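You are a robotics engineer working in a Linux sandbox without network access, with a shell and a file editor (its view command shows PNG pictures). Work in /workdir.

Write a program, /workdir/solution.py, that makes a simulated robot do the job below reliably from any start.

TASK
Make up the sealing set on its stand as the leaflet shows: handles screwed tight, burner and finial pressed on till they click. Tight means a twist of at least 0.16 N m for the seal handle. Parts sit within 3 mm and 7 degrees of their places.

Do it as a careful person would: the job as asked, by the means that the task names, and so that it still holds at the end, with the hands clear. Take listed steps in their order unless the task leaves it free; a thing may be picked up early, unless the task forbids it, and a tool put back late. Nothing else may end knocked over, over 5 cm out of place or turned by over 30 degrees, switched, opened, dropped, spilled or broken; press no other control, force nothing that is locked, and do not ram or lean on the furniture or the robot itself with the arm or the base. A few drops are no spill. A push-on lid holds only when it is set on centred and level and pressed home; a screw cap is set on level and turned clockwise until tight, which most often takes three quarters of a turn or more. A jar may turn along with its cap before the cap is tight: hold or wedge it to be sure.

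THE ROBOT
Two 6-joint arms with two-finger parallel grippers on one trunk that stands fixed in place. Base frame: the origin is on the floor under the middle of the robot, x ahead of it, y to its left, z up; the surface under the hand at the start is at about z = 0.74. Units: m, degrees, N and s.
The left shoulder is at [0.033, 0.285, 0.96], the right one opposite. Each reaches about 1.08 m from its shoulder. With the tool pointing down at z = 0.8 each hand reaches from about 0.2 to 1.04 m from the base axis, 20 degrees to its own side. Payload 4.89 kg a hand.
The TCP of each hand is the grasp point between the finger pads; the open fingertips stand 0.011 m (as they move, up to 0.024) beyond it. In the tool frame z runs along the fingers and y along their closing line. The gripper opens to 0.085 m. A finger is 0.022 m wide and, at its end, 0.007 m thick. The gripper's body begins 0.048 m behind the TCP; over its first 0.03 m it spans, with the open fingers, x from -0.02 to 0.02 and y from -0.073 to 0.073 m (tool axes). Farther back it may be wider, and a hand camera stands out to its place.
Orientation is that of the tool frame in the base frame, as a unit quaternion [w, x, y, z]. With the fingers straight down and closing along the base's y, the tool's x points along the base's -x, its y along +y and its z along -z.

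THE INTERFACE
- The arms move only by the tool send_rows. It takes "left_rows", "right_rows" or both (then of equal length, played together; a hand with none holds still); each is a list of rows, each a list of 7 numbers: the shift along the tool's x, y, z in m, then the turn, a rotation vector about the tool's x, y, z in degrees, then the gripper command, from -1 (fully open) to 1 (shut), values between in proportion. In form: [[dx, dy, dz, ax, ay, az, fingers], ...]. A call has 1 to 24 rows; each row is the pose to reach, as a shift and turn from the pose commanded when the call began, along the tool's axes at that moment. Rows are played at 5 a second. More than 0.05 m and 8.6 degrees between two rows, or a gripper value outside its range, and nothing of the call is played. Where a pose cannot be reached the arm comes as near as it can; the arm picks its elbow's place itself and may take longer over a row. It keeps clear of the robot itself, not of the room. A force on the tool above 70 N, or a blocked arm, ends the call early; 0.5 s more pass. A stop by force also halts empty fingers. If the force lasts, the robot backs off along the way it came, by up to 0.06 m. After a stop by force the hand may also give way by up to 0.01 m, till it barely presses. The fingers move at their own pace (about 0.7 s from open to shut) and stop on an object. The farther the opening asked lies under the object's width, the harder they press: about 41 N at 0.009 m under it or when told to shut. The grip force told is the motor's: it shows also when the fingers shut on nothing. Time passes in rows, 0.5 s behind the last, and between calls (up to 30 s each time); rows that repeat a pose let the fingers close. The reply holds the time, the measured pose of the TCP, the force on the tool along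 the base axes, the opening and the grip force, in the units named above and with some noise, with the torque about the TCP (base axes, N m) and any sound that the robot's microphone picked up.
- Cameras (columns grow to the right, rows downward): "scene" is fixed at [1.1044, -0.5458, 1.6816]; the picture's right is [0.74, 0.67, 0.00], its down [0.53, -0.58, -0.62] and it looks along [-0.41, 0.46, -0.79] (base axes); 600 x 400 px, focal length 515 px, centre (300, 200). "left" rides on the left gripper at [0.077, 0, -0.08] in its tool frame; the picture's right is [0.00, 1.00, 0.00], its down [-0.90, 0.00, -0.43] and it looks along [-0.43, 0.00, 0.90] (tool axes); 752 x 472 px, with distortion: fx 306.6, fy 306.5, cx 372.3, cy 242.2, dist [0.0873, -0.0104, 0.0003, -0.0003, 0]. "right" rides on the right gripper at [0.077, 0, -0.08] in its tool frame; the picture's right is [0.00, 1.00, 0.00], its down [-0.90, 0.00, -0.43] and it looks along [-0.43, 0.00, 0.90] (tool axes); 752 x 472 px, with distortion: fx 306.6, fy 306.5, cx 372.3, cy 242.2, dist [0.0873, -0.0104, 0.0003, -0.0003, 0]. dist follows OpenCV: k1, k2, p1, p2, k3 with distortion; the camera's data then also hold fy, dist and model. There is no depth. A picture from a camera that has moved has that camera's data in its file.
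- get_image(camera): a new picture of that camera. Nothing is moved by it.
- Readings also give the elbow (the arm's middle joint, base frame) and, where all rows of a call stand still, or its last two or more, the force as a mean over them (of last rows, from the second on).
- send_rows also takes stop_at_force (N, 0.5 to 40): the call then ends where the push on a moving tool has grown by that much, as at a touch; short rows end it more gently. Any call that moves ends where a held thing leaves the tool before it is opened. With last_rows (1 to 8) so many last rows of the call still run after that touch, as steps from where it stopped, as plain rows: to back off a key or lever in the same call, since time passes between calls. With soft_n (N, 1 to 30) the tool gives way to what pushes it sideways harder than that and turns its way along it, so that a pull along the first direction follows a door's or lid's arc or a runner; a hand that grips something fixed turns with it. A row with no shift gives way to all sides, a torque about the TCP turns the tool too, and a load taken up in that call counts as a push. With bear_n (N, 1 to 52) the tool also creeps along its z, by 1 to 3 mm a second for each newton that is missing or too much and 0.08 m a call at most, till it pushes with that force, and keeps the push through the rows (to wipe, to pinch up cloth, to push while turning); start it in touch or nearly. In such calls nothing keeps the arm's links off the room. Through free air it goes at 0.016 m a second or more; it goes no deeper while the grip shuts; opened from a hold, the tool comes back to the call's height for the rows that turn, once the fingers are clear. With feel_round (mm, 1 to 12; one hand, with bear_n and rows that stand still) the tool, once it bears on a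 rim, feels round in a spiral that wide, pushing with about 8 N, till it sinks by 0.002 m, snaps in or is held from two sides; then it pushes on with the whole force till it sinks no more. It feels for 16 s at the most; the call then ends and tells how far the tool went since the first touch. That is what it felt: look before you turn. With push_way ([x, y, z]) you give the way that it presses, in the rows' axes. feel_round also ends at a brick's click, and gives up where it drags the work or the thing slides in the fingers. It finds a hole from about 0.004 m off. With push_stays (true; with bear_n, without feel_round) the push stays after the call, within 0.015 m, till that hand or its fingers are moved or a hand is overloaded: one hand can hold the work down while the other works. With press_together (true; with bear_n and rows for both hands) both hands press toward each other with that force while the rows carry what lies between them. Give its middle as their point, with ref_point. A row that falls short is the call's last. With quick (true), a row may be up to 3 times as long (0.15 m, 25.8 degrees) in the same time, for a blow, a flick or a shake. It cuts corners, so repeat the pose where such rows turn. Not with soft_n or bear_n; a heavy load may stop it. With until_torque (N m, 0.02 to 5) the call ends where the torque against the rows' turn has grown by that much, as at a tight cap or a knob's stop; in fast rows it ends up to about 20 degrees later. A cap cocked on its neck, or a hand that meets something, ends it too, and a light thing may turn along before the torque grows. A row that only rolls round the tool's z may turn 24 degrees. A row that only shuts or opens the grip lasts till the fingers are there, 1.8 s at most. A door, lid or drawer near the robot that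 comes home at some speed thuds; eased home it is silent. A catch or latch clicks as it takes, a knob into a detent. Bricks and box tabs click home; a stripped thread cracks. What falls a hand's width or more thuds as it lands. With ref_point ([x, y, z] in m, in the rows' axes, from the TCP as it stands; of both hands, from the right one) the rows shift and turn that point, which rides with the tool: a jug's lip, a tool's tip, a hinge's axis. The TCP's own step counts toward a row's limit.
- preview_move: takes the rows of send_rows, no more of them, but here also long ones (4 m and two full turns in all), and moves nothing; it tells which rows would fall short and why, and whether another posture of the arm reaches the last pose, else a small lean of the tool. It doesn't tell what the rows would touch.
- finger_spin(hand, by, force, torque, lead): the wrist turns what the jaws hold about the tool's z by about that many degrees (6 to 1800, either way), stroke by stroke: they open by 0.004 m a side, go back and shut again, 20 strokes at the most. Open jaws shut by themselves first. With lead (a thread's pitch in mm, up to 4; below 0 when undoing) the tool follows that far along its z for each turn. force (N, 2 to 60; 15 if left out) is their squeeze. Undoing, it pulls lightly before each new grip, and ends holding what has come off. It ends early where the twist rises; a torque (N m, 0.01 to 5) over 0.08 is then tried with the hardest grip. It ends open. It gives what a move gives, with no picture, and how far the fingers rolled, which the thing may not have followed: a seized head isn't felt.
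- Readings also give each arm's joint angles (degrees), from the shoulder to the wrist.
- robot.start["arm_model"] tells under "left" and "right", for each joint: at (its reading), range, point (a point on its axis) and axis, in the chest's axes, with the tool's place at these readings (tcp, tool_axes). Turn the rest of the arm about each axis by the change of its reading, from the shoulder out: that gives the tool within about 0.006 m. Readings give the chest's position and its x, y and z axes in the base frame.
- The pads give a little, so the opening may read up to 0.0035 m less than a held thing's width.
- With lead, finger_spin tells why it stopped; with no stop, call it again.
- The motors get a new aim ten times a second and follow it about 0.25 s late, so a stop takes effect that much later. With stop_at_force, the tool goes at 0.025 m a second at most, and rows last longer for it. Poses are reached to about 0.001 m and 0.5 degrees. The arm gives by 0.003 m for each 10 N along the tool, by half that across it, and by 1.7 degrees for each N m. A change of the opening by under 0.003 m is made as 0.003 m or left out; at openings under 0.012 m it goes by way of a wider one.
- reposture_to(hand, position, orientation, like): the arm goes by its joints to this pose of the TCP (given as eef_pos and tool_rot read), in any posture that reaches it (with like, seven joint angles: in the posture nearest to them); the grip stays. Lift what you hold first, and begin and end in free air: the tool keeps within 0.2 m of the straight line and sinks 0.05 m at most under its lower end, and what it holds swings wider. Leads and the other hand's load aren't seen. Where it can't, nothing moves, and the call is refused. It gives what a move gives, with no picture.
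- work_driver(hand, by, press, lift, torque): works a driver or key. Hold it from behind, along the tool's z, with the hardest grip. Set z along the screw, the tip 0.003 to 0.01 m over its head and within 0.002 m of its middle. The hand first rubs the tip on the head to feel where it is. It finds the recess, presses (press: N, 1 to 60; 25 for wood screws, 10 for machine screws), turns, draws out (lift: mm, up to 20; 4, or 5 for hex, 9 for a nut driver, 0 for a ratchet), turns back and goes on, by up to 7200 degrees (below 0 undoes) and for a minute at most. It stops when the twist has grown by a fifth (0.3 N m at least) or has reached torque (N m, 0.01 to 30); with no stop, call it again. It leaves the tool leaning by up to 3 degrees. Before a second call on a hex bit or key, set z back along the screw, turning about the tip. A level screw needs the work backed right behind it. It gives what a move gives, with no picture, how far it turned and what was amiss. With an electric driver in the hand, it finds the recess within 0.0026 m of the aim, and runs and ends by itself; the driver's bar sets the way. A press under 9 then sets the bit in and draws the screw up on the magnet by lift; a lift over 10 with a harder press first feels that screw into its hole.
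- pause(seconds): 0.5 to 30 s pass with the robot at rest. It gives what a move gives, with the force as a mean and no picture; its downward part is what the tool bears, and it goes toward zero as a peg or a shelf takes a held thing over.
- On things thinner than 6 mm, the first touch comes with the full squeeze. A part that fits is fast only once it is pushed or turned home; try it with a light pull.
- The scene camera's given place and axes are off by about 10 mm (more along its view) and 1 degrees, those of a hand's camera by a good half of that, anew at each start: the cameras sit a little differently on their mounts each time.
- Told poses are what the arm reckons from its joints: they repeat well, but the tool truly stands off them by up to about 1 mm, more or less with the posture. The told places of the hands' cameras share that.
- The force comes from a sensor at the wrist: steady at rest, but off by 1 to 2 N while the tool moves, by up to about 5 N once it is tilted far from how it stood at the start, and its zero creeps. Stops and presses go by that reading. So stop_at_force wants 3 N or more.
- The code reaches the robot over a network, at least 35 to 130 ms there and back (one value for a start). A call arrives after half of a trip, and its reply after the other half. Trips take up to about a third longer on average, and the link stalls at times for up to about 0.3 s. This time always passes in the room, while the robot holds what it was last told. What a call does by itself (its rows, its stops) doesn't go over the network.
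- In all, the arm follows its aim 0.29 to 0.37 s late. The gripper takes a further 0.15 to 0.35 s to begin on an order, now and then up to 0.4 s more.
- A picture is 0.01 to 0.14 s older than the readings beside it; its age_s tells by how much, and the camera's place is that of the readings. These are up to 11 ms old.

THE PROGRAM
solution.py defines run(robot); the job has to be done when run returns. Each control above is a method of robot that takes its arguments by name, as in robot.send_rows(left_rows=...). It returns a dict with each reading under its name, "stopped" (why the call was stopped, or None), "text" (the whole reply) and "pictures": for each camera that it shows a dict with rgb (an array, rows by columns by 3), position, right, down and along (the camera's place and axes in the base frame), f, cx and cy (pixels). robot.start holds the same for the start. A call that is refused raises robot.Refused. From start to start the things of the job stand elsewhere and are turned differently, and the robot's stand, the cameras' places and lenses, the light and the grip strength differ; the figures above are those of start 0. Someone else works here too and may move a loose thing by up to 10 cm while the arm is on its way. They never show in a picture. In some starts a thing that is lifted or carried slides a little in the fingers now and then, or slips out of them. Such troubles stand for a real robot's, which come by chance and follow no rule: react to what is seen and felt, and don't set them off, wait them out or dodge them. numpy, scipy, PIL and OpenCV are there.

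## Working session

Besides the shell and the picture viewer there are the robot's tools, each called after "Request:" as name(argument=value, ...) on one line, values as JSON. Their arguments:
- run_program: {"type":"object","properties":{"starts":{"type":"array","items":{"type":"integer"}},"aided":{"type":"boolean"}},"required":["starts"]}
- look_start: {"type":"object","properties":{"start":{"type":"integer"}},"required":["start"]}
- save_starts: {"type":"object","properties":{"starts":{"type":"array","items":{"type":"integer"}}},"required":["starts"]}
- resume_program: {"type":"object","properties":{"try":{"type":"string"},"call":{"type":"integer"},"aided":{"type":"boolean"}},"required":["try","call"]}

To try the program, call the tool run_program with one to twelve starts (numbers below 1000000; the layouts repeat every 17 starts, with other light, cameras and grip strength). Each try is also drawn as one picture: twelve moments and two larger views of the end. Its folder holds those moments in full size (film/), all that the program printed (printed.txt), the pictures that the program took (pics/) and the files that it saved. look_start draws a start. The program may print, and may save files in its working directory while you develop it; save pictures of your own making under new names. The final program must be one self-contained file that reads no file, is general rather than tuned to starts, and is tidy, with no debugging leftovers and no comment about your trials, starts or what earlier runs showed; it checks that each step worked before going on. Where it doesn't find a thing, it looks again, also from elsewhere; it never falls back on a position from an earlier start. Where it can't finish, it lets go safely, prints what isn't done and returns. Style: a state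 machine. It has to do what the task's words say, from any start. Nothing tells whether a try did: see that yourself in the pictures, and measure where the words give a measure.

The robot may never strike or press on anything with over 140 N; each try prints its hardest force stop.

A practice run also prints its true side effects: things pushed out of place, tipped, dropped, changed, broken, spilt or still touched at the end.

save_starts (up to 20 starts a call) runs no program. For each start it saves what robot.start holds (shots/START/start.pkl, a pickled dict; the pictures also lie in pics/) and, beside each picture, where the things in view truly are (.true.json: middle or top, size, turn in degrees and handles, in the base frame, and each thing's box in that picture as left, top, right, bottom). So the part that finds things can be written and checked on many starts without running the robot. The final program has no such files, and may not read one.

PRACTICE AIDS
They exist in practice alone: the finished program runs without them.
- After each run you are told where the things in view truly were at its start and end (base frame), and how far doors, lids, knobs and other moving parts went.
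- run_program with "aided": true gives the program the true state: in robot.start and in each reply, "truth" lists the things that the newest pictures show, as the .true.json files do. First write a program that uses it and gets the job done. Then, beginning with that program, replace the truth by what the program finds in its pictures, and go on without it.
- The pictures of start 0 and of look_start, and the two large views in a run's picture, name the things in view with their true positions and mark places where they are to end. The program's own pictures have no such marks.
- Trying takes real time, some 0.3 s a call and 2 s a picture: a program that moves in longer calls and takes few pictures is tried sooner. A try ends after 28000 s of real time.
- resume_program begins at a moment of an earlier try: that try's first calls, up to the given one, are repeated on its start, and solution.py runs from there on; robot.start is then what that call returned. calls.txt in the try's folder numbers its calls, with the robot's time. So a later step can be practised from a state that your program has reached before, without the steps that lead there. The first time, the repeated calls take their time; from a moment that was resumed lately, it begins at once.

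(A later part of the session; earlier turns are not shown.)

```bash
cd /workdir && cat src/f_plan.py src/e_world.py
```

```text
# ---------------------------------------------------------------- planning

PITCHES = (0, 15, -15, 30, -30, 45, -45, 60, -60, 90, -90, 135, -135, 180)
SWEEP = np.array([0, 12, 25, 45, 70, 100]) * MM
STEEPEST = 56
RELEASE_TILTS = (0, 15, 30)


@dataclass
class Grasp:
    """The tool's pose in the part's frame, the width held, and the opening with which the fingers come and go. A part
    that is taken askew may stay up to skew wider between them."""
    tool: Pose
    width: float
    opening: float
    cost: float = 0.0
    skew: float = 0.0


def grasp_at(tip, pitch, width, play=4.5 * MM, cost=0.0):
    R = tool_axes(0, pitch)
    return Grasp(Pose(tip - R[:, 2] * fingertip(width), R), width, width + 2 * play, cost)


@cache
def work_grasps(kind):
    """The ways to hold a part to screw or press it on: from straight above, or leaning for a longer reach."""
    height, width = np.multiply(SHAPES[kind].work, MM)
    return [grasp_at(Z * (height + 11 * MM * np.sin(np.radians(abs(pitch)))), pitch, width, 3.7 * MM * (width > 0),
                     abs(pitch) / 4) for pitch in (0, 8, -8, 15, -15, 22, -22)]


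@cache
def grasps(kind):
    """The ways to hold a part across its axis, the best first."""
    shape, found = SHAPES[kind], []
    for (low, high, width, cost), pitch in itertools.product(shape.grips, PITCHES):
        axis = np.outer(np.arange(low + 0.25, high, 0.5), Z) * MM
        for across, height in itertools.product(range(-12, 13, 3), np.arange(low - 8, high + 8, 2 + (high > 70) * 3)):
            tip = np.array([across, 0, height]) * MM
            off_axis = np.clip(across, -4.5, 4.5) if shape.square and width > 10 and abs(pitch) == 45 else 0
            stretch = axis + off_axis * MM * X
            x, _, z = Pose(tip, tool_axes(0, pitch)).into(stretch).T / MM
            touched = (np.abs(x) < 8.5) & (z < -1) & (z > -35)
            cover = touched.sum() / 2
            if cover < 4:
                continue
            lever = abs(stretch[touched, 2].mean() - shape.middle[2]) / MM
            merit = (cost + max(12 - cover, 0) ** 2 / 14 + (35 - cover) / 25 + lever / 30
                     + (abs(x[touched].mean()) + abs(off_axis)) / 3)
            for play, extra in ((4.5 * MM, 0), (2.5 * MM, 2)):
                grasp = grasp_at(tip, pitch, width * MM, play, merit + extra)
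                skin = grasp.tool.into(shape.skin[::2])
                if (gripper(grasp.width + 2 * MM).distance(skin) > 0.5 * MM
                        and gripper(grasp.opening).distance(np.vstack([skin + Z * by for by in SWEEP[:4]])) > 2 * MM):
                    found.append(grasp)
    return sorted(found, key=lambda grasp: grasp.cost)


@cache
def skew_grasps(kind):
    """The ways to take a lying part askew or by its ends, to get it away from a wall."""
    shape, found = SHAPES[kind], []
    width = (shape.high - shape.low).min()
    for degrees, across, depth in itertools.product(range(0, 360, 10), range(-6, 7, 3), (3, 6)):
        R = turn(X, degrees) @ tool_axes(0, 90)
        x, y, _ = Pose(shape.middle, R).into(shape.skin).T
        between_pads = y[np.abs(x - across * MM) < 14 * MM]
        span = np.ptp(between_pads)
        tcp = shape.middle + R @ [across * MM, between_pads.min() + span / 2, depth * MM - fingertip(span)]
        cost = 2 * span / width + (abs(across) - depth) / 3
        if span < OPEN - 6 * MM:
            found.append(Grasp(Pose(tcp, R), width, span + 6 * MM, cost, span - width))
    return sorted(found, key=lambda grasp: grasp.cost)


def equivalents(shape, pose, either_end=False):
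    """The poses in which a part looks the same as in this one."""
    axis = pose.R[:, 2]
    lying = abs(axis[2]) < 0.9
    if lying and not shape.square:
        level = unit(cross(Z, axis))
        pose = Pose(pose.p, np.c_[cross(level, axis), level, axis])
    ends = [pose, pose @ shape.reversal] if either_end and shape.reversible else [pose]
    turns = np.arange(0, 360, 90 if shape.square else 10 if lying else 15)
    return [end @ flat_pose(0, 0, 0, degrees) for end in ends for degrees in turns]


def crowding(gap):
    return np.where(gap < 1.2 * MM, np.inf, np.maximum(6 - gap / MM, 0) ** 2 / 5)


def open_costs(poses, grasp, floors=0.0):
    """What the hand's lean and its nearness to the floor cost with the part at each of the poses."""
    ups = np.reshape([pose.R[2] for pose in poses], (-1, 3))
    leans = np.degrees(np.arccos(np.clip(-ups @ grasp.tool.R[:, 2], -1, 1)))
    lowest = (ups @ grasp.tool.out(gripper(grasp.width).corners).T).min(axis=1) + [pose.p[2] for pose in poses]
    return np.where(leans > STEEPEST, np.inf, leans / 12 + crowding(lowest - floors))


def best_way(room, hand, poses, grasp, limit=np.inf):
    """Of the poses that a part may have, the one at which the hand comes and goes best with this grasp: its cost and
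    the pose, or None if all cost more than limit."""
    least = open_costs(poses, grasp, room.world.floor(np.reshape([pose.p for pose in poses], (-1, 3))))
    best = None
    for k in np.argsort(least):
        if least[k] >= limit:
            break
        tool = poses[k] @ grasp.tool
        cost = angle_between(tool.R[:, 2], -Z) / 12
        if cost + crowding(room.hand_gap(tool, grasp.width, ())) >= limit or not (arm := posture(hand.side, tool)):
            continue
        _, _, elbow, _, _, wrist = arm[0]
        cost += max(35 - elbow, 0) / 10 + abs(wrist) / 250 + 3 * sum(map(tool.is_near, room.world.shunned))
        if cost >= limit:
            continue
        back = -tool.R[:, 2]
        arms = [arm, *(posture(hand.side, tool.shifted(by * way)) for by in (0.06, 0.11) for way in (Z, back))]
        if not all(arms[:3]):
            continue
        gap = room.hand_gap(tool, grasp.opening, np.outer(SWEEP, back))
        if cost + crowding(gap) < limit:
            gap = min(gap, room.hand_gap(tool, grasp.width, np.outer(SWEEP, Z)),
                      *(room.arm_gap(arm[1]) - 8 * MM for arm in arms if arm))
            if cost + crowding(gap) < limit:
                limit = cost + crowding(gap)
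                best = limit, poses[k]
    return best


def stroke_room(room, hand, pose, grasp):
    """How far the hand can turn a part about its axis from this pose: anticlockwise and clockwise."""
    def is_free(degrees):
        tool = pose @ flat_pose(0, 0, 0, degrees) @ grasp.tool
        arm = posture(hand.side, tool)
        return (arm and arm[0][2] > 22 and room.arm_gap(arm[1]) > 8 * MM
                and room.hand_gap(tool, grasp.opening, [-Z * 8 * MM]) > 1.5 * MM)
    return [8 * len(list(itertools.takewhile(is_free, way * np.arange(8, 360, 8)))) for way in (1, -1)]


def best_screwing(room, hand, poses, grasp, limit=np.inf):
    """As best_way, for the pose from which the hand can turn the part farthest."""
    if way := best_way(room, hand, poses, grasp, limit):
        back, on = stroke_room(room, hand, way[1], grasp)
        cost = way[0] + 600 / max(back + on, 1) - 1.7
        for degrees in range(back, -1, -8) if back + on > 60 and cost < limit else ():
            if start := best_way(room, hand, [way[1] @ flat_pose(0, 0, 0, degrees)], grasp):
                return cost, start[1]
    return None


@dataclass
class Move:
    """One move of a part, from pick to goal. If it isn't final, the goal is a free place from which to go on."""
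    cost: float
    hand: Hand
    part: Thing
    grasp: Grasp
    pick: Pose
    goal: Pose
    final: bool


def best_move(room, hand, part, choices, goals, final, limit):
    """The cheapest move with a grasp that suits both the part as it is and a goal; None if none is under limit."""
    picks = equivalents(part.shape, part.pose, either_end=True)
    best_goal = best_screwing if final and part.kind == 'handle' else best_way
    best = None
    for grasp in choices:
        if grasp.cost >= limit:
            break
        if pick := best_way(room, hand, picks, grasp, limit - grasp.cost):
            if goal := best_goal(room, hand, goals, grasp, limit - grasp.cost - pick[0]):
                limit = grasp.cost + pick[0] + goal[0]
                best = Move(limit, hand, part, grasp, pick[1], goal[1], final)
    return best


def reaches(hand, point, spare=0.0):
    """Whether the hand gets over a point with its fingers straight down."""
    outward = unit((point - shoulder(hand.side)) * [1, 1, 0])
    return all(posture(hand.side, Pose(point + spare * outward + Z * height, tool_axes(bearing(outward))))
               for height in (0.04, 0.16))


def free_spots(world, room, hands, near):
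    """The roomiest level places between the trays or in them that all the hands reach."""
    points = grid_of(world.stand.pose.p, 0.4, 0.02)
    ahead = world.seal_tray.pose.R[:, 0]
    offsets = points - world.stand.pose.p
    points = points[(offsets @ ahead > -0.22) & (offsets @ ahead < 0.12) & (np.abs(offsets @ cross(Z, ahead)) < 0.33)]
    points[:, 2] = world.floor(points)
    space = np.min([room.tree.query(points + Z * height)[0] for height in (0.005, 0.04)], axis=0)
    order = np.argsort(-np.minimum(space, 0.07) + 0.05 * np.linalg.norm(points - near, axis=1))
    spots = []
    for point in points[order[space[order] > 0.03]]:
        if (len(spots) < 3 and all(length(point - spot) > 0.05 for spot in spots)
                and all(reaches(hand, point, 0.02) for hand in hands)):
            spots.append(point)
    return spots


def on_foot(kind, tilt):
    """Poses in which a part stands on z = 0: flat, or on the edge of its foot if it falls upright from that tilt."""
    shape = SHAPES[kind]
    return [Pose().turned(turn(Y, degrees), np.sign(degrees) * shape.high * X) for degrees in {tilt, -tilt}
            if tilt < 0.52 * bearing((shape.middle[2], shape.high[0]))]


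def standing_at(kind, spots, tilt):
    return [pose @ foot for foot in on_foot(kind, tilt) for spot in spots
            for pose in equivalents(SHAPES[kind], Pose(spot))]


@cache
def righting_grasps(kind):
    """For either side of the camera, the best grasp with which to stand a lying part up on an open floor, and what
    it costs apart from the pick."""
    def least(poses, grasp):
        return open_costs(poses, grasp).min(initial=np.inf)

    lying = [resting_poses(kind, 'lying')[0] @ flat_pose(0, 0, 0, yaw) for yaw in (0, 180)]
    costs = [(grasp, grasp.cost + min(least(on_foot(kind, tilt), grasp) + tilt / 6 for tilt in RELEASE_TILTS))
             for grasp in grasps(kind)]
    costs.sort(key=lambda entry: entry[1] + least(lying, entry[0]))
    return [next(entry for entry in costs if side * entry[0].tool.R[0, 2] > 0) for side in (1, -1)]


def lying_at(room, hand, kind, spots):
    """Poses in which a part lies on a spot so that the hand can then stand it up, and what that would cost."""
    shape, options = SHAPES[kind], []
    rests = [pose for pose in resting_poses(kind, 'lying') if abs(pose.R[2, 2]) < 0.2]
    for spot, rest, (grasp, cost) in itertools.product(spots, rests[::len(rests) // 8], righting_grasps(kind)):
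        if room.part_gap(rest.shifted(spot + Z * MARGIN).out(shape.skin)) > 8 * MM:
            if way := best_way(room, hand, equivalents(shape, rest.shifted(spot), either_end=True), grasp):
                options.append((way[0] + cost + 1, way[1]))
    options = sorted(options, key=lambda option: option[0])[:4]
    poses = [pose for _, rest in options for pose in equivalents(shape, rest, either_end=True)]
    return poses, options[0][0] if options else np.inf


def free_goals(room, hand, kind, spots):
    """The ways to put a part down for a hand to take it anew: sets of poses, each with what it costs later on."""
    standing = [(standing_at(kind, spots, tilt), tilt / 6) for tilt in RELEASE_TILTS]
    return [*standing, lying_at(room, hand, kind, spots)]


def plan_step(world, hands, step):
    """Plans to put a part straight on the stand, or else in a free place. If none can be got at even after a second
    look, plans to move a neighbour out of the way. None if that fails too."""
    seats = equivalents(SHAPES[step.kind], world.seat(step, step.rest))
    parts = [part for part in world.loose if part.kind == step.kind]
    in_the_way = [part for part in parts if np.linalg.norm((part.skin - seats[0].p)[:, :2], axis=1).min() < 0.02]
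    parts = in_the_way or parts
    choices = work_grasps(step.kind) if step.kind == 'handle' else grasps(step.kind)
    best = None
    for part, hand in itertools.product(parts, hands):
        switch = 0 if hand is hands[0] else 1.5
        if move := best_move(Room(world, part), hand, part, choices, seats, True, best.cost - switch if best else 20):
            best, move.cost = move, move.cost + switch
    for family in (grasps, skew_grasps):
        best = best or plan_shift(world, hands, parts, family, seats[0].p)
    for part in filter(world.times_refuted, parts):
        for neighbour in world.neighbours(part):
            best = best or plan_shift(world, hands, [neighbour], grasps, seats[0].p)
    return best


def plan_shift(world, hands, parts, family, seat):
    """The cheapest move, with a family of grasps, that stands one of the parts up or lays it down in a free place
    from which it can be taken to the seat."""
    nearest = min(hands, key=lambda hand: length(shoulder(hand.side) - seat))
    best = None
    for part, hand in itertools.product(parts, hands):
        room, finisher = Room(world, part), hand if reaches(hand, seat) else nearest
        options = free_goals(room, finisher, part.kind, free_spots(world, room, {hand, finisher}, part.middle))
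        for goals, later in options if family is grasps else options[-1:]:
            limit = (best.cost if best else 40) - later
            if move := best_move(room, hand, part, family(part.kind), goals, False, limit):
                best, move.cost = move, move.cost + later
    return best


def plan_aside(world, move, held):
    """Plans to put down a part that is in the fingers: in a free place, or else where it came from."""
    room = Room(world, move.part)
    grasp = Grasp(held.inverse(), move.grasp.width, move.grasp.opening)
    spots = free_spots(world, room, [move.hand], move.hand.aim.p)
    ways = (best_way(room, move.hand, goals, grasp) for goals, _ in free_goals(room, move.hand, move.part.kind, spots))
    cost, goal = next(filter(None, ways), (move.cost, move.pick))
    return Move(cost, move.hand, move.part, move.grasp, move.pick, goal, False)


def plan_fastening(world, hands, part):
    """The hand and grasp with which to screw or press a part that is set on."""
    room, poses = Room(world, part), equivalents(part.shape, part.pose)
    best_goal = best_screwing if part.kind == 'handle' else best_way
    moves = [Move(way[0] + grasp.cost + 1.5 * switch, hand, part, grasp, way[1], way[1], True)
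             for (switch, hand), grasp in itertools.product(enumerate(hands), work_grasps(part.kind))
             if (way := best_goal(room, hand, poses, grasp))]
    if not moves:
        raise Trouble('there is no room to fasten the part')
    return min(moves, key=lambda move: move.cost)


# ---------------------------------------------------------------- what is on the table

MOST_TILT = 3.5


class World:
    """The stand, trays and leaflet, the loose parts, and the steps with the parts that are on the stand. refuted are
    parts that a close look did not bear out; shunned are poses of the tool in which the present step went wrong."""

    def __init__(self):
        self.fixtures, self.loose, self.steps = {}, [], leaflet_steps()
        self.refuted, self.shunned = [], []

    @property
    def stand(self):
        return self.fixtures['stand']

    @property
    def seal_tray(self):
        return self.fixtures['seal tray']

    @property
    def mounted(self):
        return [step.part for step in self.steps if step.part]

    def things(self, apart=None):
        return [thing for thing in [*self.fixtures.values(), *self.loose, *self.mounted] if thing is not apart]

    def missing(self):
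        return Counter(step.kind for step in self.steps if not step.part) - Counter(part.kind for part in self.loose)

    def has_part(self, step):
        return step.part is not None or any(part.kind == step.kind for part in self.loose)

    def neighbours(self, part):
        """The loose parts of other kinds that may keep the fingers from a part, the nearest first."""
        gaps = [(other.distance(part.skin).min(), other) for other in self.loose if other.kind != part.kind]
        return [other for gap, other in sorted(gaps, key=lambda entry: entry[0]) if gap < 50 * MM]

    def floor(self, points):
        """The height of the level surface under each point."""
        heights = np.full(len(points), TABLE_Z)
        for kind in FLOORS.keys() & self.fixtures.keys():
            thing = self.fixtures[kind]
            over = (np.abs(thing.pose.into(points)[:, :2]) < thing.shape.high[:2]).all(axis=1)
            heights[over] = np.maximum(heights[over], TABLE_Z + FLOORS[kind])
        for part in self.mounted:
            if part.kind.endswith('spool'):
                over = np.linalg.norm((points - part.pose.p)[:, :2], axis=1) < part.shape.high[0]
                heights[over] = part.pose.p[2] + part.shape.height
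        return heights

    def seat(self, step, height):
        """The pose of a step's part with its underside at this height (mm) of the stand."""
        seat = self.stand.pose @ Pose(np.array([*step.place, height]) * MM)
        if step.on and step.on.part:
            seat.p[:2] = step.on.part.pose.out(Z * step.on.part.shape.height)[:2]
        return seat

    def move_stand(self, pose):
        change = pose @ self.stand.pose.inverse()
        self.stand.pose = pose
        for part in self.mounted:
            part.pose = change @ part.pose

    def sits(self, part, lowest, highest):
        """Whether a part is upright, with its underside between two heights (mm) of the stand."""
        return part.tilt < MOST_TILT and lowest < self.stand.pose.into(part.pose.p)[2] / MM < highest

    def refit_stand(self, views):
        """Takes the stand's pose from pictures, also if it has been moved. Returns whether they bear it out."""
        stand = self.stand.at(self.stand.pose)
        share, count = fit(stand, views, self.loose + self.mounted, (2, 2, 1), (0, 0, 1), (4, 2.5, 1.5))
        if share < 0.55 and match(stand, views, 0.13, 45) > 0.4:
            share, count = fit(stand, views, [], (5, 5, 1), (0, 0, 3), (8, 4, 2.5, 1.5))
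        if share < 0.55 or count < 40:
            return False
        self.move_stand(stand.pose)
        return True

    def fit_seated(self, part, views, apart=None, rise_mm=2.5):
        """Fits a part that stands in its place on the stand, and returns its likeness. A baton has so much play in
        its hole that it can lean to any side."""
        others, upright = self.things(apart or part), part.pose
        fit(part, views, others, (0.5, 0.5, rise_mm), (0, 0, part.shape.square), (5, 2.5, 1.5))
        like = likeness(part, views, others)
        if part.kind.endswith('baton') and len(views) > 1:
            to_beat = max((like or 0) + 0.15, 0.5)
            for lean in itertools.product((-6, 0, 6), (-6, 0, 6), [0]):
                leaning = part.at(upright.turned(turn(upright.R @ lean, 1), upright.out(Z * 7 * MM)))
                fit(leaning, views, others, (0.7, 0.7, 1), (1, 1, 1), (4, 2.5, 1.5))
                if (better := likeness(leaning, views, others) or 0) > to_beat:
                    like = to_beat = better
                    part.pose = leaning.pose
        return like

    def find_tray(self, kind, views, near, within=0.11):
        """Looks for a tray round a place. Returns whether its rim is clearly seen."""
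        tray = Thing(kind, flat_pose(*near[:2], TABLE_Z))
        if match(tray, views, within, 45) < 0.35:
            return False
        sure = fit(tray, views, self.loose, (3, 3, 0), (0, 0, 1.5), (4, 2.5, 1.5))[0] > 0.55
        if sure or kind not in self.fixtures:
            self.fixtures[kind] = tray
        return sure

    def find_leaflet(self, views):
        """The leaflet leans back behind the seal tray."""
        behind = Pose((-0.16, 0, 0), turn(Z, 90) @ turn(X, 90 - LEAFLET_LEAN))
        leaflet = self.fixtures['leaflet'] = Thing('leaflet', self.seal_tray.pose @ behind)
        match_leaflet(leaflet, views, 0.12, 10)
        fit(leaflet, views, [], (6, 6, 0), (0, 0, 2), (5, 3, 2))

    def settle(self, part, views, shift_mm=2, others=None):
        """Fits a loose part as it rests on a level floor, or as it leans if that fits clearly better. Returns its
        likeness."""
        others = self.things(part) if others is None else others
        turns = part.shape.square or 10 < part.tilt < 170
        fit(part, views, others, (shift_mm, shift_mm, 0), (0, 0, 10 * turns), (2 * shift_mm, 3, 2, 1.5))
        level = likeness(part, views, others)
        if level and len(views) > 1:
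            leaning = part.at(part.pose)
            fit(leaning, views, others, (1, 1, 2), (4, 4, 2 * turns), (4, 3, 2, 1.5))
            better = likeness(leaning, views, others) or 0
            if better > level + 0.12 and np.abs(leaning.skin - part.skin)[:, 2].max() > 2 * MM:
                part.pose = leaning.pose
                return better
        return level

    def track(self, part, view):
        """Fits a loose part that may have rolled or been nudged a little way, or lie the other way round. Returns its
        likeness."""
        others = self.things(part)

        def fitted(pose, handicap=0.1):
            seen = part.at(pose)
            like = (self.settle(seen, [view], 3, others) or 0) - handicap
            return like - 4 * part.shape.bold * left_behind(seen, part.skin[::3], view), seen.pose

        fits = [fitted(part.pose, 0), fitted(part.pose @ part.shape.reversal)]
        if fits[0][0] < 0.75:
            fits += [fitted(part.pose.shifted(shift)) for shift in grid_of(np.zeros(3), 12 * MM, 3 * MM)]
        like, part.pose = max(fits, key=lambda entry: entry[0])
        return like

    def times_refuted(self, part):
        return sum(other.kind == part.kind and length(other.middle - part.middle) < 4 * MM for other in self.refuted)

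    def overlaps(self, part):
        """Whether a part would be inside another one, in the table or a tray, or deeper in the stand than its holes
        allow."""
        floor = self.floor(part.middle[None])[0]
        return (part.middle[2] < floor + 2 * MM or part.skin[:, 2].min() < min(floor, TABLE_Z + TRAY_FLOOR) - 6 * MM
                or any(length(other.middle - part.middle) < other.shape.size + part.shape.size
                       and np.mean(other.distance(part.inside) < 0) > 0.1 for other in self.loose + self.mounted))

    def search(self, *areas, dropped=None):
        """Looks for the missing parts in areas, each given by its middle and pictures of it: first for clear standing
        ones, then for lying ones too. Parts of the kind that may have been dropped can also lean on something, if
        that fits clearly better. Returns those found."""
        grids, centres = [], cKDTree([centre[:2] for centre, _ in areas])
        for centre, views in areas:
            spots = grid_of(centre, 0.2 if dropped else 0.26, 2 * MM)
            spots[:, 2] = self.floor(spots)
            own = np.linalg.norm((spots - centre)[:, :2], axis=1) < centres.query(spots[:, :2])[0] + 0.07
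            grids.append((spots[own], views))
        found, known = [], len(self.loose)
        for attitude, least in (('standing', np.inf if dropped else 0.7), ('lying', 0.62), ('leaning', 0.5)):
            for kind, (spots, views) in itertools.product(self.missing(), grids):
                if attitude != 'leaning' or kind == dropped:
                    found += [(quality - 0.1 * (attitude == 'leaning'), quality, part)
                              for quality, part in self.candidates(kind, views, spots, attitude)]
            for _, quality, part in sorted(found, key=lambda entry: -entry[0]):
                if quality > least and self.missing()[part.kind] and not self.overlaps(part):
                    self.loose.append(part)
        return self.loose[known:]

    def candidates(self, kind, views, spots, attitude):
        """The best guesses at a part, fitted, each with its quality. The finial's outline also fits inside the
        larger brass parts."""
        found, most = [], self.missing()[kind] + (24 if attitude == 'leaning' else 4)
        for score, part in guesses(kind, views, spots, attitude):
            if len(found) > most or score < 0.2:
                break
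            if not self.overlaps(part) and not any(part.is_near(other) for _, other in found):
                vague = attitude == 'leaning' and part.shape.size < 20 * MM
                quality = (score + (self.settle(part, views, 3) or 0)) / 2 + 0.08 * part.shape.bold - 0.1 * vague
                if kind == 'finial':
                    quality -= 0.4 * overflow(part, views)
                found.append((quality - 0.1 * self.times_refuted(part), part))
        return found

    def review(self, views, centre, radius):
        """Refits the loose parts near a place, and returns those that are no longer where they were."""
        gone = []
        for part in self.loose:
            if length((part.middle - centre)[:2]) < radius and part not in views[0].carried:
                seen = part.at(part.pose)
                like = self.settle(seen, views, 2.5, self.things(part))
                if like is not None and like < 0.2:
                    gone.append(part)
                elif like is not None and like > 0.55:
                    part.pose = seen.pose
        return gone


MARGIN = 15 * MM
LINK_SHARES = np.linspace(0, 1, 14)[:, None, None]
LINK_RADII = np.array([(0.042, 0.072, 0.072, 0.072, 0.09, 0.09)] + [(0.042, 0.046, 0.046, 0.05, 0.062, 0.06)] * 13)


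class Room:
    """The space that the things leave free, apart from the part that is being handled. Gaps count up to MARGIN."""

    def __init__(self, world, apart=None):
        self.world = world
        cloud = np.vstack([thing.skin for thing in world.things(apart)])
        self.cloud = cloud[np.argsort(cloud[:, 2])]
        self.heights = self.cloud[:, 2].copy()
        self.tree = cKDTree(self.cloud)

    def hand_gap(self, tool, opening, shifts=((0, 0, 0),)):
        """The gap under the hand at a pose, and round it at shifts from that pose."""
        hand = gripper(opening)
        corners = tool.out(hand.corners)
        gap = min((corners[:, 2] - self.world.floor(corners)).min(), MARGIN)
        if gap <= 0:
            return gap
        low, high = hand.corners.min(axis=0) - MARGIN, hand.corners.max(axis=0) + MARGIN
        for shift in shifts:
            local = tool.shifted(shift).into(
                self.cloud[np.searchsorted(self.heights, corners[:, 2].min() + shift[2] - MARGIN):])
            gap = min(gap, hand.distance(local[((local > low) & (local < high)).all(axis=1)]))
            if gap <= 0:
                break
        return gap

    def arm_gap(self, joints):
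        middles = joints[:-1] + LINK_SHARES * np.diff(joints, axis=0)
        free = np.minimum(self.tree.query(middles, distance_upper_bound=0.11)[0], middles[..., 2] - TABLE_Z)
        return min((free - LINK_RADII).min(), MARGIN)

    def part_gap(self, skin):
        return min(self.tree.query(skin, distance_upper_bound=MARGIN)[0].min(),
                   (skin[:, 2] - self.world.floor(skin)).min(), MARGIN)

    def gap(self, hand, tool, load):
        """The least gap round the arm, the hand and the points of its load (tool frame); below zero out of reach."""
        arm = posture(hand.side, tool)
        if arm is None:
            return -1.0
        return min(self.arm_gap(arm[1]), self.hand_gap(tool, hand.opening),
                   self.hand_gap(tool, hand.asked) if load is None else self.part_gap(tool.out(load)))

    def is_clear(self, hand, start, goal, load, margin):
        at, distance, degrees = between(hand.side, start, goal)
        shares = np.linspace(0, 1, int(distance / 0.012 + degrees / 7) + 2)
        return all(self.gap(hand, at(share), load) >= margin for share in shares)

    def route(self, hand, goal, load=None):
        """Waypoints up, across and down to the goal; up at a slant if something overhangs the arm. An empty hand
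        crosses above the height of any loose part."""
        start = hand.aim
        if self.gap(hand, goal, load) < 0:
            raise Trouble(f'there is no room for the {hand.side} arm')
        margins = [min(self.gap(hand, pose, load) - 2 * MM, 3 * MM) for pose in (start, goal)]
        lowest = max(min(start.p[2], goal.p[2]), TABLE_Z + 0.125 if load is None else 0)
        for aside, height in itertools.product(0.05 * np.array([0 * X, X, Y, -Y, -X]), np.arange(lowest, 1.25, 0.015)):
            up, across = (within_reach(hand.side, pose.raised(height)) for pose in (start.shifted(aside), goal))
            if (self.is_clear(hand, up, across, load, 0.8 * MARGIN) and self.is_clear(hand, start, up, load, margins[0])
                    and self.is_clear(hand, across, goal, load, margins[1])):
                return up, across, goal
        raise Trouble(f'there is no free way for the {hand.side} arm')
```

```bash
cd /workdir && cat src/g_job.py | head -420
```

```text
# ---------------------------------------------------------------- the job

TIGHT = 0.25
THREAD_LEAD = 1 * MM
MOST_SETBACKS = 12


class State(Enum):
    SURVEY = auto()     # find the stand, trays, leaflet and parts, and calibrate the cameras
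    CHOOSE = auto()     # take the next step of the leaflet
    FIND = auto()       # look again for parts that aren't where they were
    PLAN = auto()       # choose the part, the hand and the grasp
    APPROACH = auto()   # go over the part and look at it
    GRASP = auto()
    CARRY = auto()      # go over the goal and look at it and at the part in the fingers
    INSERT = auto()
    SET_DOWN = auto()   # put the part in a free place, to take it anew
    SCREW = auto()
    PRESS = auto()
    CHECK = auto()      # see that the part is home
    INSPECT = auto()    # see that all parts on the stand are still in place
    RECOVER = auto()
    FINISH = auto()
    END = auto()


class Job:
    def __init__(self, robot):
        self.robot, self.world = robot, World()
        self.hands = [Hand(robot, 'left'), Hand(robot, 'right')]
        self.step = self.move = self.held = self.last_seen = None
        self.surveyed = self.inspection_due = False
        self.setbacks, self.inspections, self.slid = 0, 0, 0.0

    def run(self, state=State.SURVEY):
        while state is not State.END:
            try:
                state = getattr(self, state.name.lower())()
            except (Trouble, self.robot.Refused) as trouble:
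                print(f'{self.step.name if self.step else "survey"}, {state.name}: {trouble}')
                state = State.RECOVER
        undone = [step.name for step in self.world.steps if not step.done]
        print('Not done: ' + ', '.join(undone) if undone else 'The sealing set is made up.')

    # -------- moving and looking

    @property
    def hand(self):
        return self.hands[0]

    def go(self, goal):
        """Takes the working hand to a pose by a free way, with room under what it holds in case that slides."""
        if self.held is None:
            self.hand.travel(*Room(self.world).route(self.hand, goal))
        else:
            part = self.move.part
            load = self.held.out(part.shape.skin[::3])
            load = np.vstack([load, load - goal.R[2] * self.slack(goal)])
            self.hand.travel(*Room(self.world, part).route(self.hand, goal, load), speed=0.05)

    def slack(self, tool):
        """How far the held part can slide down and still be held, with the tool at this pose."""
        top = (tool @ self.held).out(self.move.part.shape.skin)[:, 2].max()
        return np.clip(top - tool.out(Z * fingertip(self.move.grasp.width))[2] - 4 * MM, 0, 40 * MM)

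    def park(self):
        sign = SIGN[self.hand.side]
        self.go(Pose((0.36, 0.6 * sign, 1.13), tool_axes(30 * sign)))

    def use(self, hand):
        if hand is not self.hand:
            self.park()
            self.hands.reverse()

    def use_nearest(self, place):
        if not reaches(self.hand, place):
            self.use(min(self.hands, key=lambda hand: length(shoulder(hand.side) - place)))

    def look_at_scene(self):
        return View(self.robot.get_image(camera='scene')['pictures']['scene'], Camera())

    def look_at(self, target, yaw, distance, pitch=0):
        """A picture of a place from a distance, or from farther off if the arm has no room there."""
        hand, room = self.hand, Room(self.world)
        hand.asked = OPEN
        for farther in np.arange(0, 0.16, 0.03):
            pose = vantage(hand.side, target, yaw, distance + farther, pitch)
            if room.gap(hand, pose, None) > 2 * MM:
                break
        self.go(pose)
        return hand.look()

    def look_round(self, target, distance=0.27):
        """Pictures from three sides, a little different after each setback."""
        wrist = posture(self.hand.side, self.hand.aim)
        way = 1 if wrist and wrist[0][5] > 0 else -1
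        swerve = 17 * (self.setbacks % 3)
        return [self.look_at(target, way * yaw + swerve, distance) for yaw in (-110, 0, 110)]

    def hover(self, part, grasp):
        """Goes with open fingers to where the hand can go straight along them to a grasp."""
        tool = part.pose @ grasp.tool
        tips = tool.out(Z * fingertip(grasp.opening))
        rise = max(part.skin[:, 2].max() + 0.02, TABLE_Z + 0.075, tips[2] + 0.03) - tips[2]
        self.hand.asked = grasp.opening
        self.go(within_reach(self.hand.side, tool.shifted(tool.R[:, 2] * max(rise / tool.R[2, 2], -0.11))))

    def close_in(self, part, grasp):
        """From the hover pose, goes round the part and shuts the fingers."""
        hand, tool = self.hand, part.pose @ grasp.tool
        way = tool.R[:, 2] * min((tool.p - hand.aim.p) @ tool.R[:, 2], 0.08)
        hand.travel(tool.shifted(-way), speed=0.03)
        if hand.feel(way, 5) and length(hand.pose.p - tool.p) > 1.5 * MM:
            raise Trouble('the fingers met something on their way')
        hand.fingers(SHUT)
        if grasp.width and not hand.holds(grasp):
            raise Trouble(f'the fingers shut to {hand.opening / MM:.0f} mm, not on the part')

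    def let_go(self, part, grasp):
        hand = self.hand
        hand.fingers(grasp.opening)
        self.held = None
        back = -hand.aim.R[:, 2]
        clear = part.skin[:, 2].max() + 0.02 - hand.aim.out(Z * fingertip(grasp.opening))[2]
        hand.travel(within_reach(hand.side, hand.aim.shifted(back * np.clip(clear / back[2], 0.03, 0.1))), speed=0.03)

    def still_holds(self):
        """Whether the part is still between the fingers. If it has slid to a narrower stretch, that is the grasp."""
        hand = self.hand
        if self.held is None or hand.asked != SHUT or hand.opening < 3 * MM:
            return False
        if not hand.holds(self.move.grasp):
            self.move.grasp = Grasp(self.held.inverse(), hand.opening, hand.opening + 7 * MM)
        return True

    def is_fast(self):
        """Whether the step's part has been screwed tight, or heard to click, since it was picked up."""
        self.step.fast |= self.hand.clicked
        self.hand.clicked = False
        return self.step.fast

    def forget(self, part, refuted=True):
        self.last_seen = part.middle
        self.world.loose = [other for other in self.world.loose if other is not part]
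        if refuted:
            self.world.refuted.append(part)

    # -------- states

    def survey(self):
        world = self.world
        scene = self.look_at_scene()
        first_views = [scene, *(hand.look() for hand in self.hands)]
        for hand in self.hands:
            hand.travel(within_reach(hand.side, hand.aim.raised(1.1)))
        self.find_stand(first_views)
        areas = []
        for hand in sorted(self.hands, key=lambda each: each.side != 'right'):
            self.use(hand)
            kind = TRAYS[hand.side]
            beside = world.stand.pose.p - 0.27 * Y if kind == 'seal tray' else world.seal_tray.pose.out(0.53 * Y)
            overview = self.look_at(beside, 0, 0.4)
            within = 0.11 + 0.03 * self.setbacks
            world.find_tray(kind, [overview], beside, within)
            if kind == 'seal tray' and kind in world.fixtures:
                world.find_leaflet([scene, overview])
            areas.append((world.stand.pose.p, self.calibrate_camera()))
            scene = self.look_at_scene()
            overview.update()
            near = world.fixtures[kind].pose.p if kind in world.fixtures else beside
            views = self.look_round(near + 0.02 * Z)
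            if not world.find_tray(kind, [overview, *views], near, within):
                raise Trouble(f'the {kind} is not in sight')
            areas.append((world.fixtures[kind].pose.p, [overview, *views]))
            if kind == 'seal tray':
                align(scene, world.stand)
                world.find_leaflet([scene, overview, *views])
        world.search(*areas[1:])
        if missing := world.missing().keys():
            self.last_seen = world.fixtures[TRAYS['right' if missing & {'die', 'ferrule', 'handle'} else 'left']].middle
        self.surveyed = True
        return State.CHOOSE

    def find_stand(self, views):
        for yaw in (0, -40, 40):
            stands = [Thing('stand', flat_pose(0.75, 0.05, TABLE_Z)) for _ in views]
            scores = [match(stand, [view], 0.36, 180, 5 * MM) for stand, view in zip(stands, views)]
            if max(scores) > 0.5:
                self.world.fixtures['stand'] = stands[np.argmax(scores)]
                return
            self.hand.travel(vantage(self.hand.side, np.array([0.75, 0, TABLE_Z]), yaw, 0.45))
            views = [self.hand.look()]
        raise Trouble('the stand is not in sight')

    def calibrate_camera(self):
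        stand, views = self.world.stand, []
        for distance in (0.25, 0.3):
            views += self.look_round(stand.middle, distance)
            views.append(self.look_at(stand.middle, 30, distance, 25))
            if calibrate(stand, views):
                return views
        raise Trouble(f'the {self.hand.side} camera cannot be calibrated on the stand')

    def choose(self):
        world = self.world
        step = next((step for step in world.steps if not step.done), None)
        if step is None or self.inspection_due:
            return State.INSPECT
        if step is not self.step:
            self.step, self.setbacks, world.shunned = step, 0, []
        if self.last_seen is not None or not world.has_part(step):
            return State.FIND
        return self.fastening() if step.part else State.PLAN

    def fastening(self):
        if self.is_fast() or not SHAPES[self.step.kind].work:
            return State.CHECK
        return State.SCREW if self.step.kind == 'handle' else State.PRESS

    def find(self):
        """Looks from place to place. If the part is nowhere, those that it can be mistaken for are sought anew."""
        world, step = self.world, self.step
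        middle = world.stand.pose.p
        places = [] if self.last_seen is None else [self.last_seen]
        places += [*(world.fixtures[kind].pose.p for kind in TRAYS.values()), middle]
        places += [middle + [ahead, aside, 0] for ahead in (0.17, -0.2) for aside in (0, 0.3, -0.3)]
        self.last_seen = None
        for place in places:
            for part in self.look_over(place):
                if part.kind == step.kind and part.tilt > 1 and length((part.middle - place)[:2]) > 0.05:
                    world.loose = [other for other in world.loose if other is not part]
                    self.look_over(part.middle)
            if not world.missing()[step.kind]:
                break
        if not world.has_part(step):
            world.loose = [part for part in world.loose if part.shape.material != SHAPES[step.kind].material]
            raise Trouble('the part is nowhere to be seen')
        return State.CHOOSE

    def look_over(self, place):
        """Brings what is known of the things round a place up to date. Returns the parts newly found."""
        world, step, place = self.world, self.step, np.array([*place[:2], TABLE_Z + 0.02])
        self.use_nearest(place)
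        views = self.look_round(place, 0.29)
        for kind in TRAYS.values():
            if length(world.fixtures[kind].pose.p - place) < 0.25:
                world.find_tray(kind, views, world.fixtures[kind].pose.p)
        if length(world.stand.pose.p - place) < 0.25 and world.refit_stand(views) and not step.part:
            seated = Thing(step.kind, world.seat(step, step.home if step.fast else step.rest))
            if (world.fit_seated(seated, views) or 0) > 0.6 and world.sits(seated, step.home - 2, step.rest + 2):
                step.part = seated
                world.loose = [part for part in world.loose if not part.is_near(seated)]
        for part in world.review(views, place, 0.2):
            world.loose.remove(part)
        return world.search((place, views), dropped=step.kind)

    def plan(self):
        self.move = plan_step(self.world, self.hands, self.step)
        if self.move is None:
            for part in [part for part in self.world.loose if part.kind == self.step.kind]:
                self.forget(part)
            raise Trouble('no part can be got at')
        self.move.part.pose = self.move.pick
        return State.APPROACH

    def approach(self):
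        world, part, grasp = self.world, self.move.part, self.move.grasp
        self.use(self.move.hand)
        world.shunned.append(part.pose @ grasp.tool)
        self.hover(part, grasp)
        view = self.hand.look()
        if world.track(part, view) < (0.25 if world.times_refuted(part) else 0.45):
            self.forget(part)
            raise Trouble('the part is not where it was')
        if angle_between(part.axis, self.move.pick.R[:, 2]) > 45:
            raise Trouble('the part lies the other way round')
        if (gone := world.review([view], part.middle, 0.11)) and not self.setbacks:
            self.last_seen = gone[0].middle
            raise Trouble(f'a {gone[0].kind} nearby is not where it was')
        if not best_way(Room(world, part), self.hand, [part.pose], grasp):
            raise Trouble('there is less room for the fingers than there seemed to be')
        return State.GRASP

    def grasp(self):
        hand, part, grasp = self.hand, self.move.part, self.move.grasp
        self.close_in(part, grasp)
        held = grasp.tool.inverse()
        self.held = held.shifted((hand.pose.into(part.middle) - held.out(part.shape.middle)) * [1, 0, 1])
        self.slid, self.step.fast, hand.clicked = 0.0, False, False
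        self.lift_out()
        return State.CARRY

    def lift_out(self):
        """Lifts the held part straight up, out of any hole and off any pin."""
        hand, entry = self.hand, self.world.seat(self.step, self.step.entry).p
        foot = (hand.aim @ self.held).p
        rise = max(0.02, entry[2] + 0.008 - foot[2] if length((foot - entry)[:2]) < 0.02 else 0)
        hand.travel(hand.aim.shifted(Z * rise), speed=0.015)

    def carry(self):
        world, hand, move, step = self.world, self.hand, self.move, self.step
        part, before, tool = move.part, world.stand.pose, move.goal @ self.held.inverse()
        rise = max(25 * MM, self.slack(tool) + 5 * MM) + (step.depth if move.final else 0)
        self.go(within_reach(hand.side, tool.shifted(Z * rise)))
        view = hand.look()
        if not hand.holds(move.grasp):
            raise Trouble('the part has slipped out')
        slanted = min(move.pick.R[2, 2], move.goal.R[2, 2]) < 0.999 or self.setbacks > 2
        self.held = fit_held(part, self.held, view, world.things(part), self.slack(tool), slanted)
        self.slid += (move.goal @ self.held.inverse()).p[2] - tool.p[2]
        if not move.final:
            world.review([view], move.goal.p, 0.11)
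            return State.SET_DOWN
        if self.slid > step.depth + 1.5 * MM:
            self.move = plan_aside(world, move, self.held)
            return State.CARRY
        if not world.refit_stand([view]):
            self.last_seen = world.stand.middle
            raise Trouble('the stand is not clearly seen')
        if step.on:
            world.fit_seated(step.on.part, [view], rise_mm=0)
        seat = world.seat(step, step.rest)
        shift = length(seat.p - move.goal.p)
        move.goal = Pose(seat.p, seat.R @ before.R.T @ move.goal.R)
        if shift > 8 * MM:
            raise Trouble('the stand has been moved')
        return State.INSERT

    def insert(self):
        """Lowers the part until it bears. On the rim it feels round; in the opening it pushes till it is down.
        A handle that sinks no further may hang on the thread already, so it is turned and not lifted."""
        hand, move, step = self.hand, self.move, self.step
        seated = move.goal @ self.held.inverse()
        hand.travel(seated.shifted(Z * (step.depth + self.slack(seated) + 5 * MM)), speed=0.02)
        before = np.inf
        for attempt in range(5):
            short = self.lower_to(seated.p[2])
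            if length((hand.pose.p - seated.p)[:2]) > 8 * MM:
                raise Trouble('the part has gone off its place')
            if max(short, short + self.slid) < -8 * MM:
                self.inspection_due = True
                raise Trouble('what should carry the part is not there')
            if short + self.slid < step.depth / 2 or (abs(short) < step.depth / 2 if step.on else self.is_caught()):
                if short < 2.5 * MM or before - short < 0.5 * MM:
                    break
                before = short
                hand.rest(4, bear_n=10, push_way=hand.downward())
            elif attempt < 2:
                hand.rest(4, bear_n=10, feel_round=3 + attempt, push_way=hand.downward())
            elif self.is_fast() or (step.kind == 'handle' and short < 10 * MM):
                hand.travel(seated.shifted(Z * short))
                break
            else:
                raise Trouble('the part does not go in')
        self.world.loose.remove(move.part)
        step.part, move.part.pose = move.part, move.goal
        if step.kind == 'handle':
            return State.SCREW
        self.let_go(move.part, move.grasp)
        return self.fastening()

    def lower_to(self, height):
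        """Lowers the tool until the part bears, which it should at the height. Returns how far above that it does."""
        hand, hanging = self.hand, self.hand.force[2]
        for _ in range(20):
            touched = hand.feel(Z * min(height - 2.5 * MM - hand.aim.p[2], -2.5 * MM), 4, 3 * MM)
            if not hand.holds(self.move.grasp):
                raise Trouble('the part has slipped out')
            if touched or hand.force[2] - hanging > 3:
                return hand.pose.p[2] - height
        raise Trouble('there is nothing under the part')

    def is_caught(self):
        """Whether the part meets something to either side, as it does in its hole or on its pin."""
        hand, middle, pushes = self.hand, self.hand.aim.shifted(Z * MM), []
        for side in (1, -1, 0):
            hand.play([middle @ Pose(side * 2.5 * MM * Y)] * 4)
            pushes.append(hand.force @ middle.R[:, 1])
        return min(pushes[2] - pushes[0], pushes[1] - pushes[2]) > 1.5

    def set_down(self):
        hand, move, part = self.hand, self.move, self.move.part
        resting = move.goal @ self.held.inverse()
        hand.travel(resting.shifted(Z * (self.slack(resting) + 8 * MM)), speed=0.02)
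        self.lower_to(resting.p[2])
        part.pose = move.goal
        if part.tilt < 45:
            part.pose = part.pose.turned(swing(part.axis, Z), min(part.skin, key=lambda point: point[2]))
        self.let_go(part, move.grasp)
        if self.setbacks > 1:
            self.forget(part, refuted=False)
        self.setbacks += 1
        return State.CHOOSE if self.setbacks <= MOST_SETBACKS else State.FINISH

    def take_hold(self):
        """Grips a part that is set on, to fasten it."""
        move = self.move = plan_fastening(self.world, self.hands, self.step.part)
        move.part.pose = move.pick
        self.use(move.hand)
        self.hover(move.part, move.grasp)
        hovering = self.hand.aim
        self.see_seated(self.step.home - 2.5, self.step.rest + 4)
        if not self.hand.aim.is_near(hovering):
            self.hover(move.part, move.grasp)
        self.close_in(move.part, move.grasp)

    def screw(self):
        """Turns the handle in long strokes until the twist rises, then bit by bit until it is tight."""
        if self.held is None:
            self.take_hold()
        self.held = None
        hand, part, grasp = self.hand, self.step.part, self.move.grasp
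        back, on = stroke_room(Room(self.world, part), hand, hand.aim @ grasp.tool.inverse(), grasp)
        span, idle, turned, bits = back + on, hand.torque[2], 0, 0
        if span < 40:
            raise Trouble('there is no room to turn the handle')
        while not bits or hand.torque[2] - idle < TIGHT:
            if turned > 11 * 360:
```

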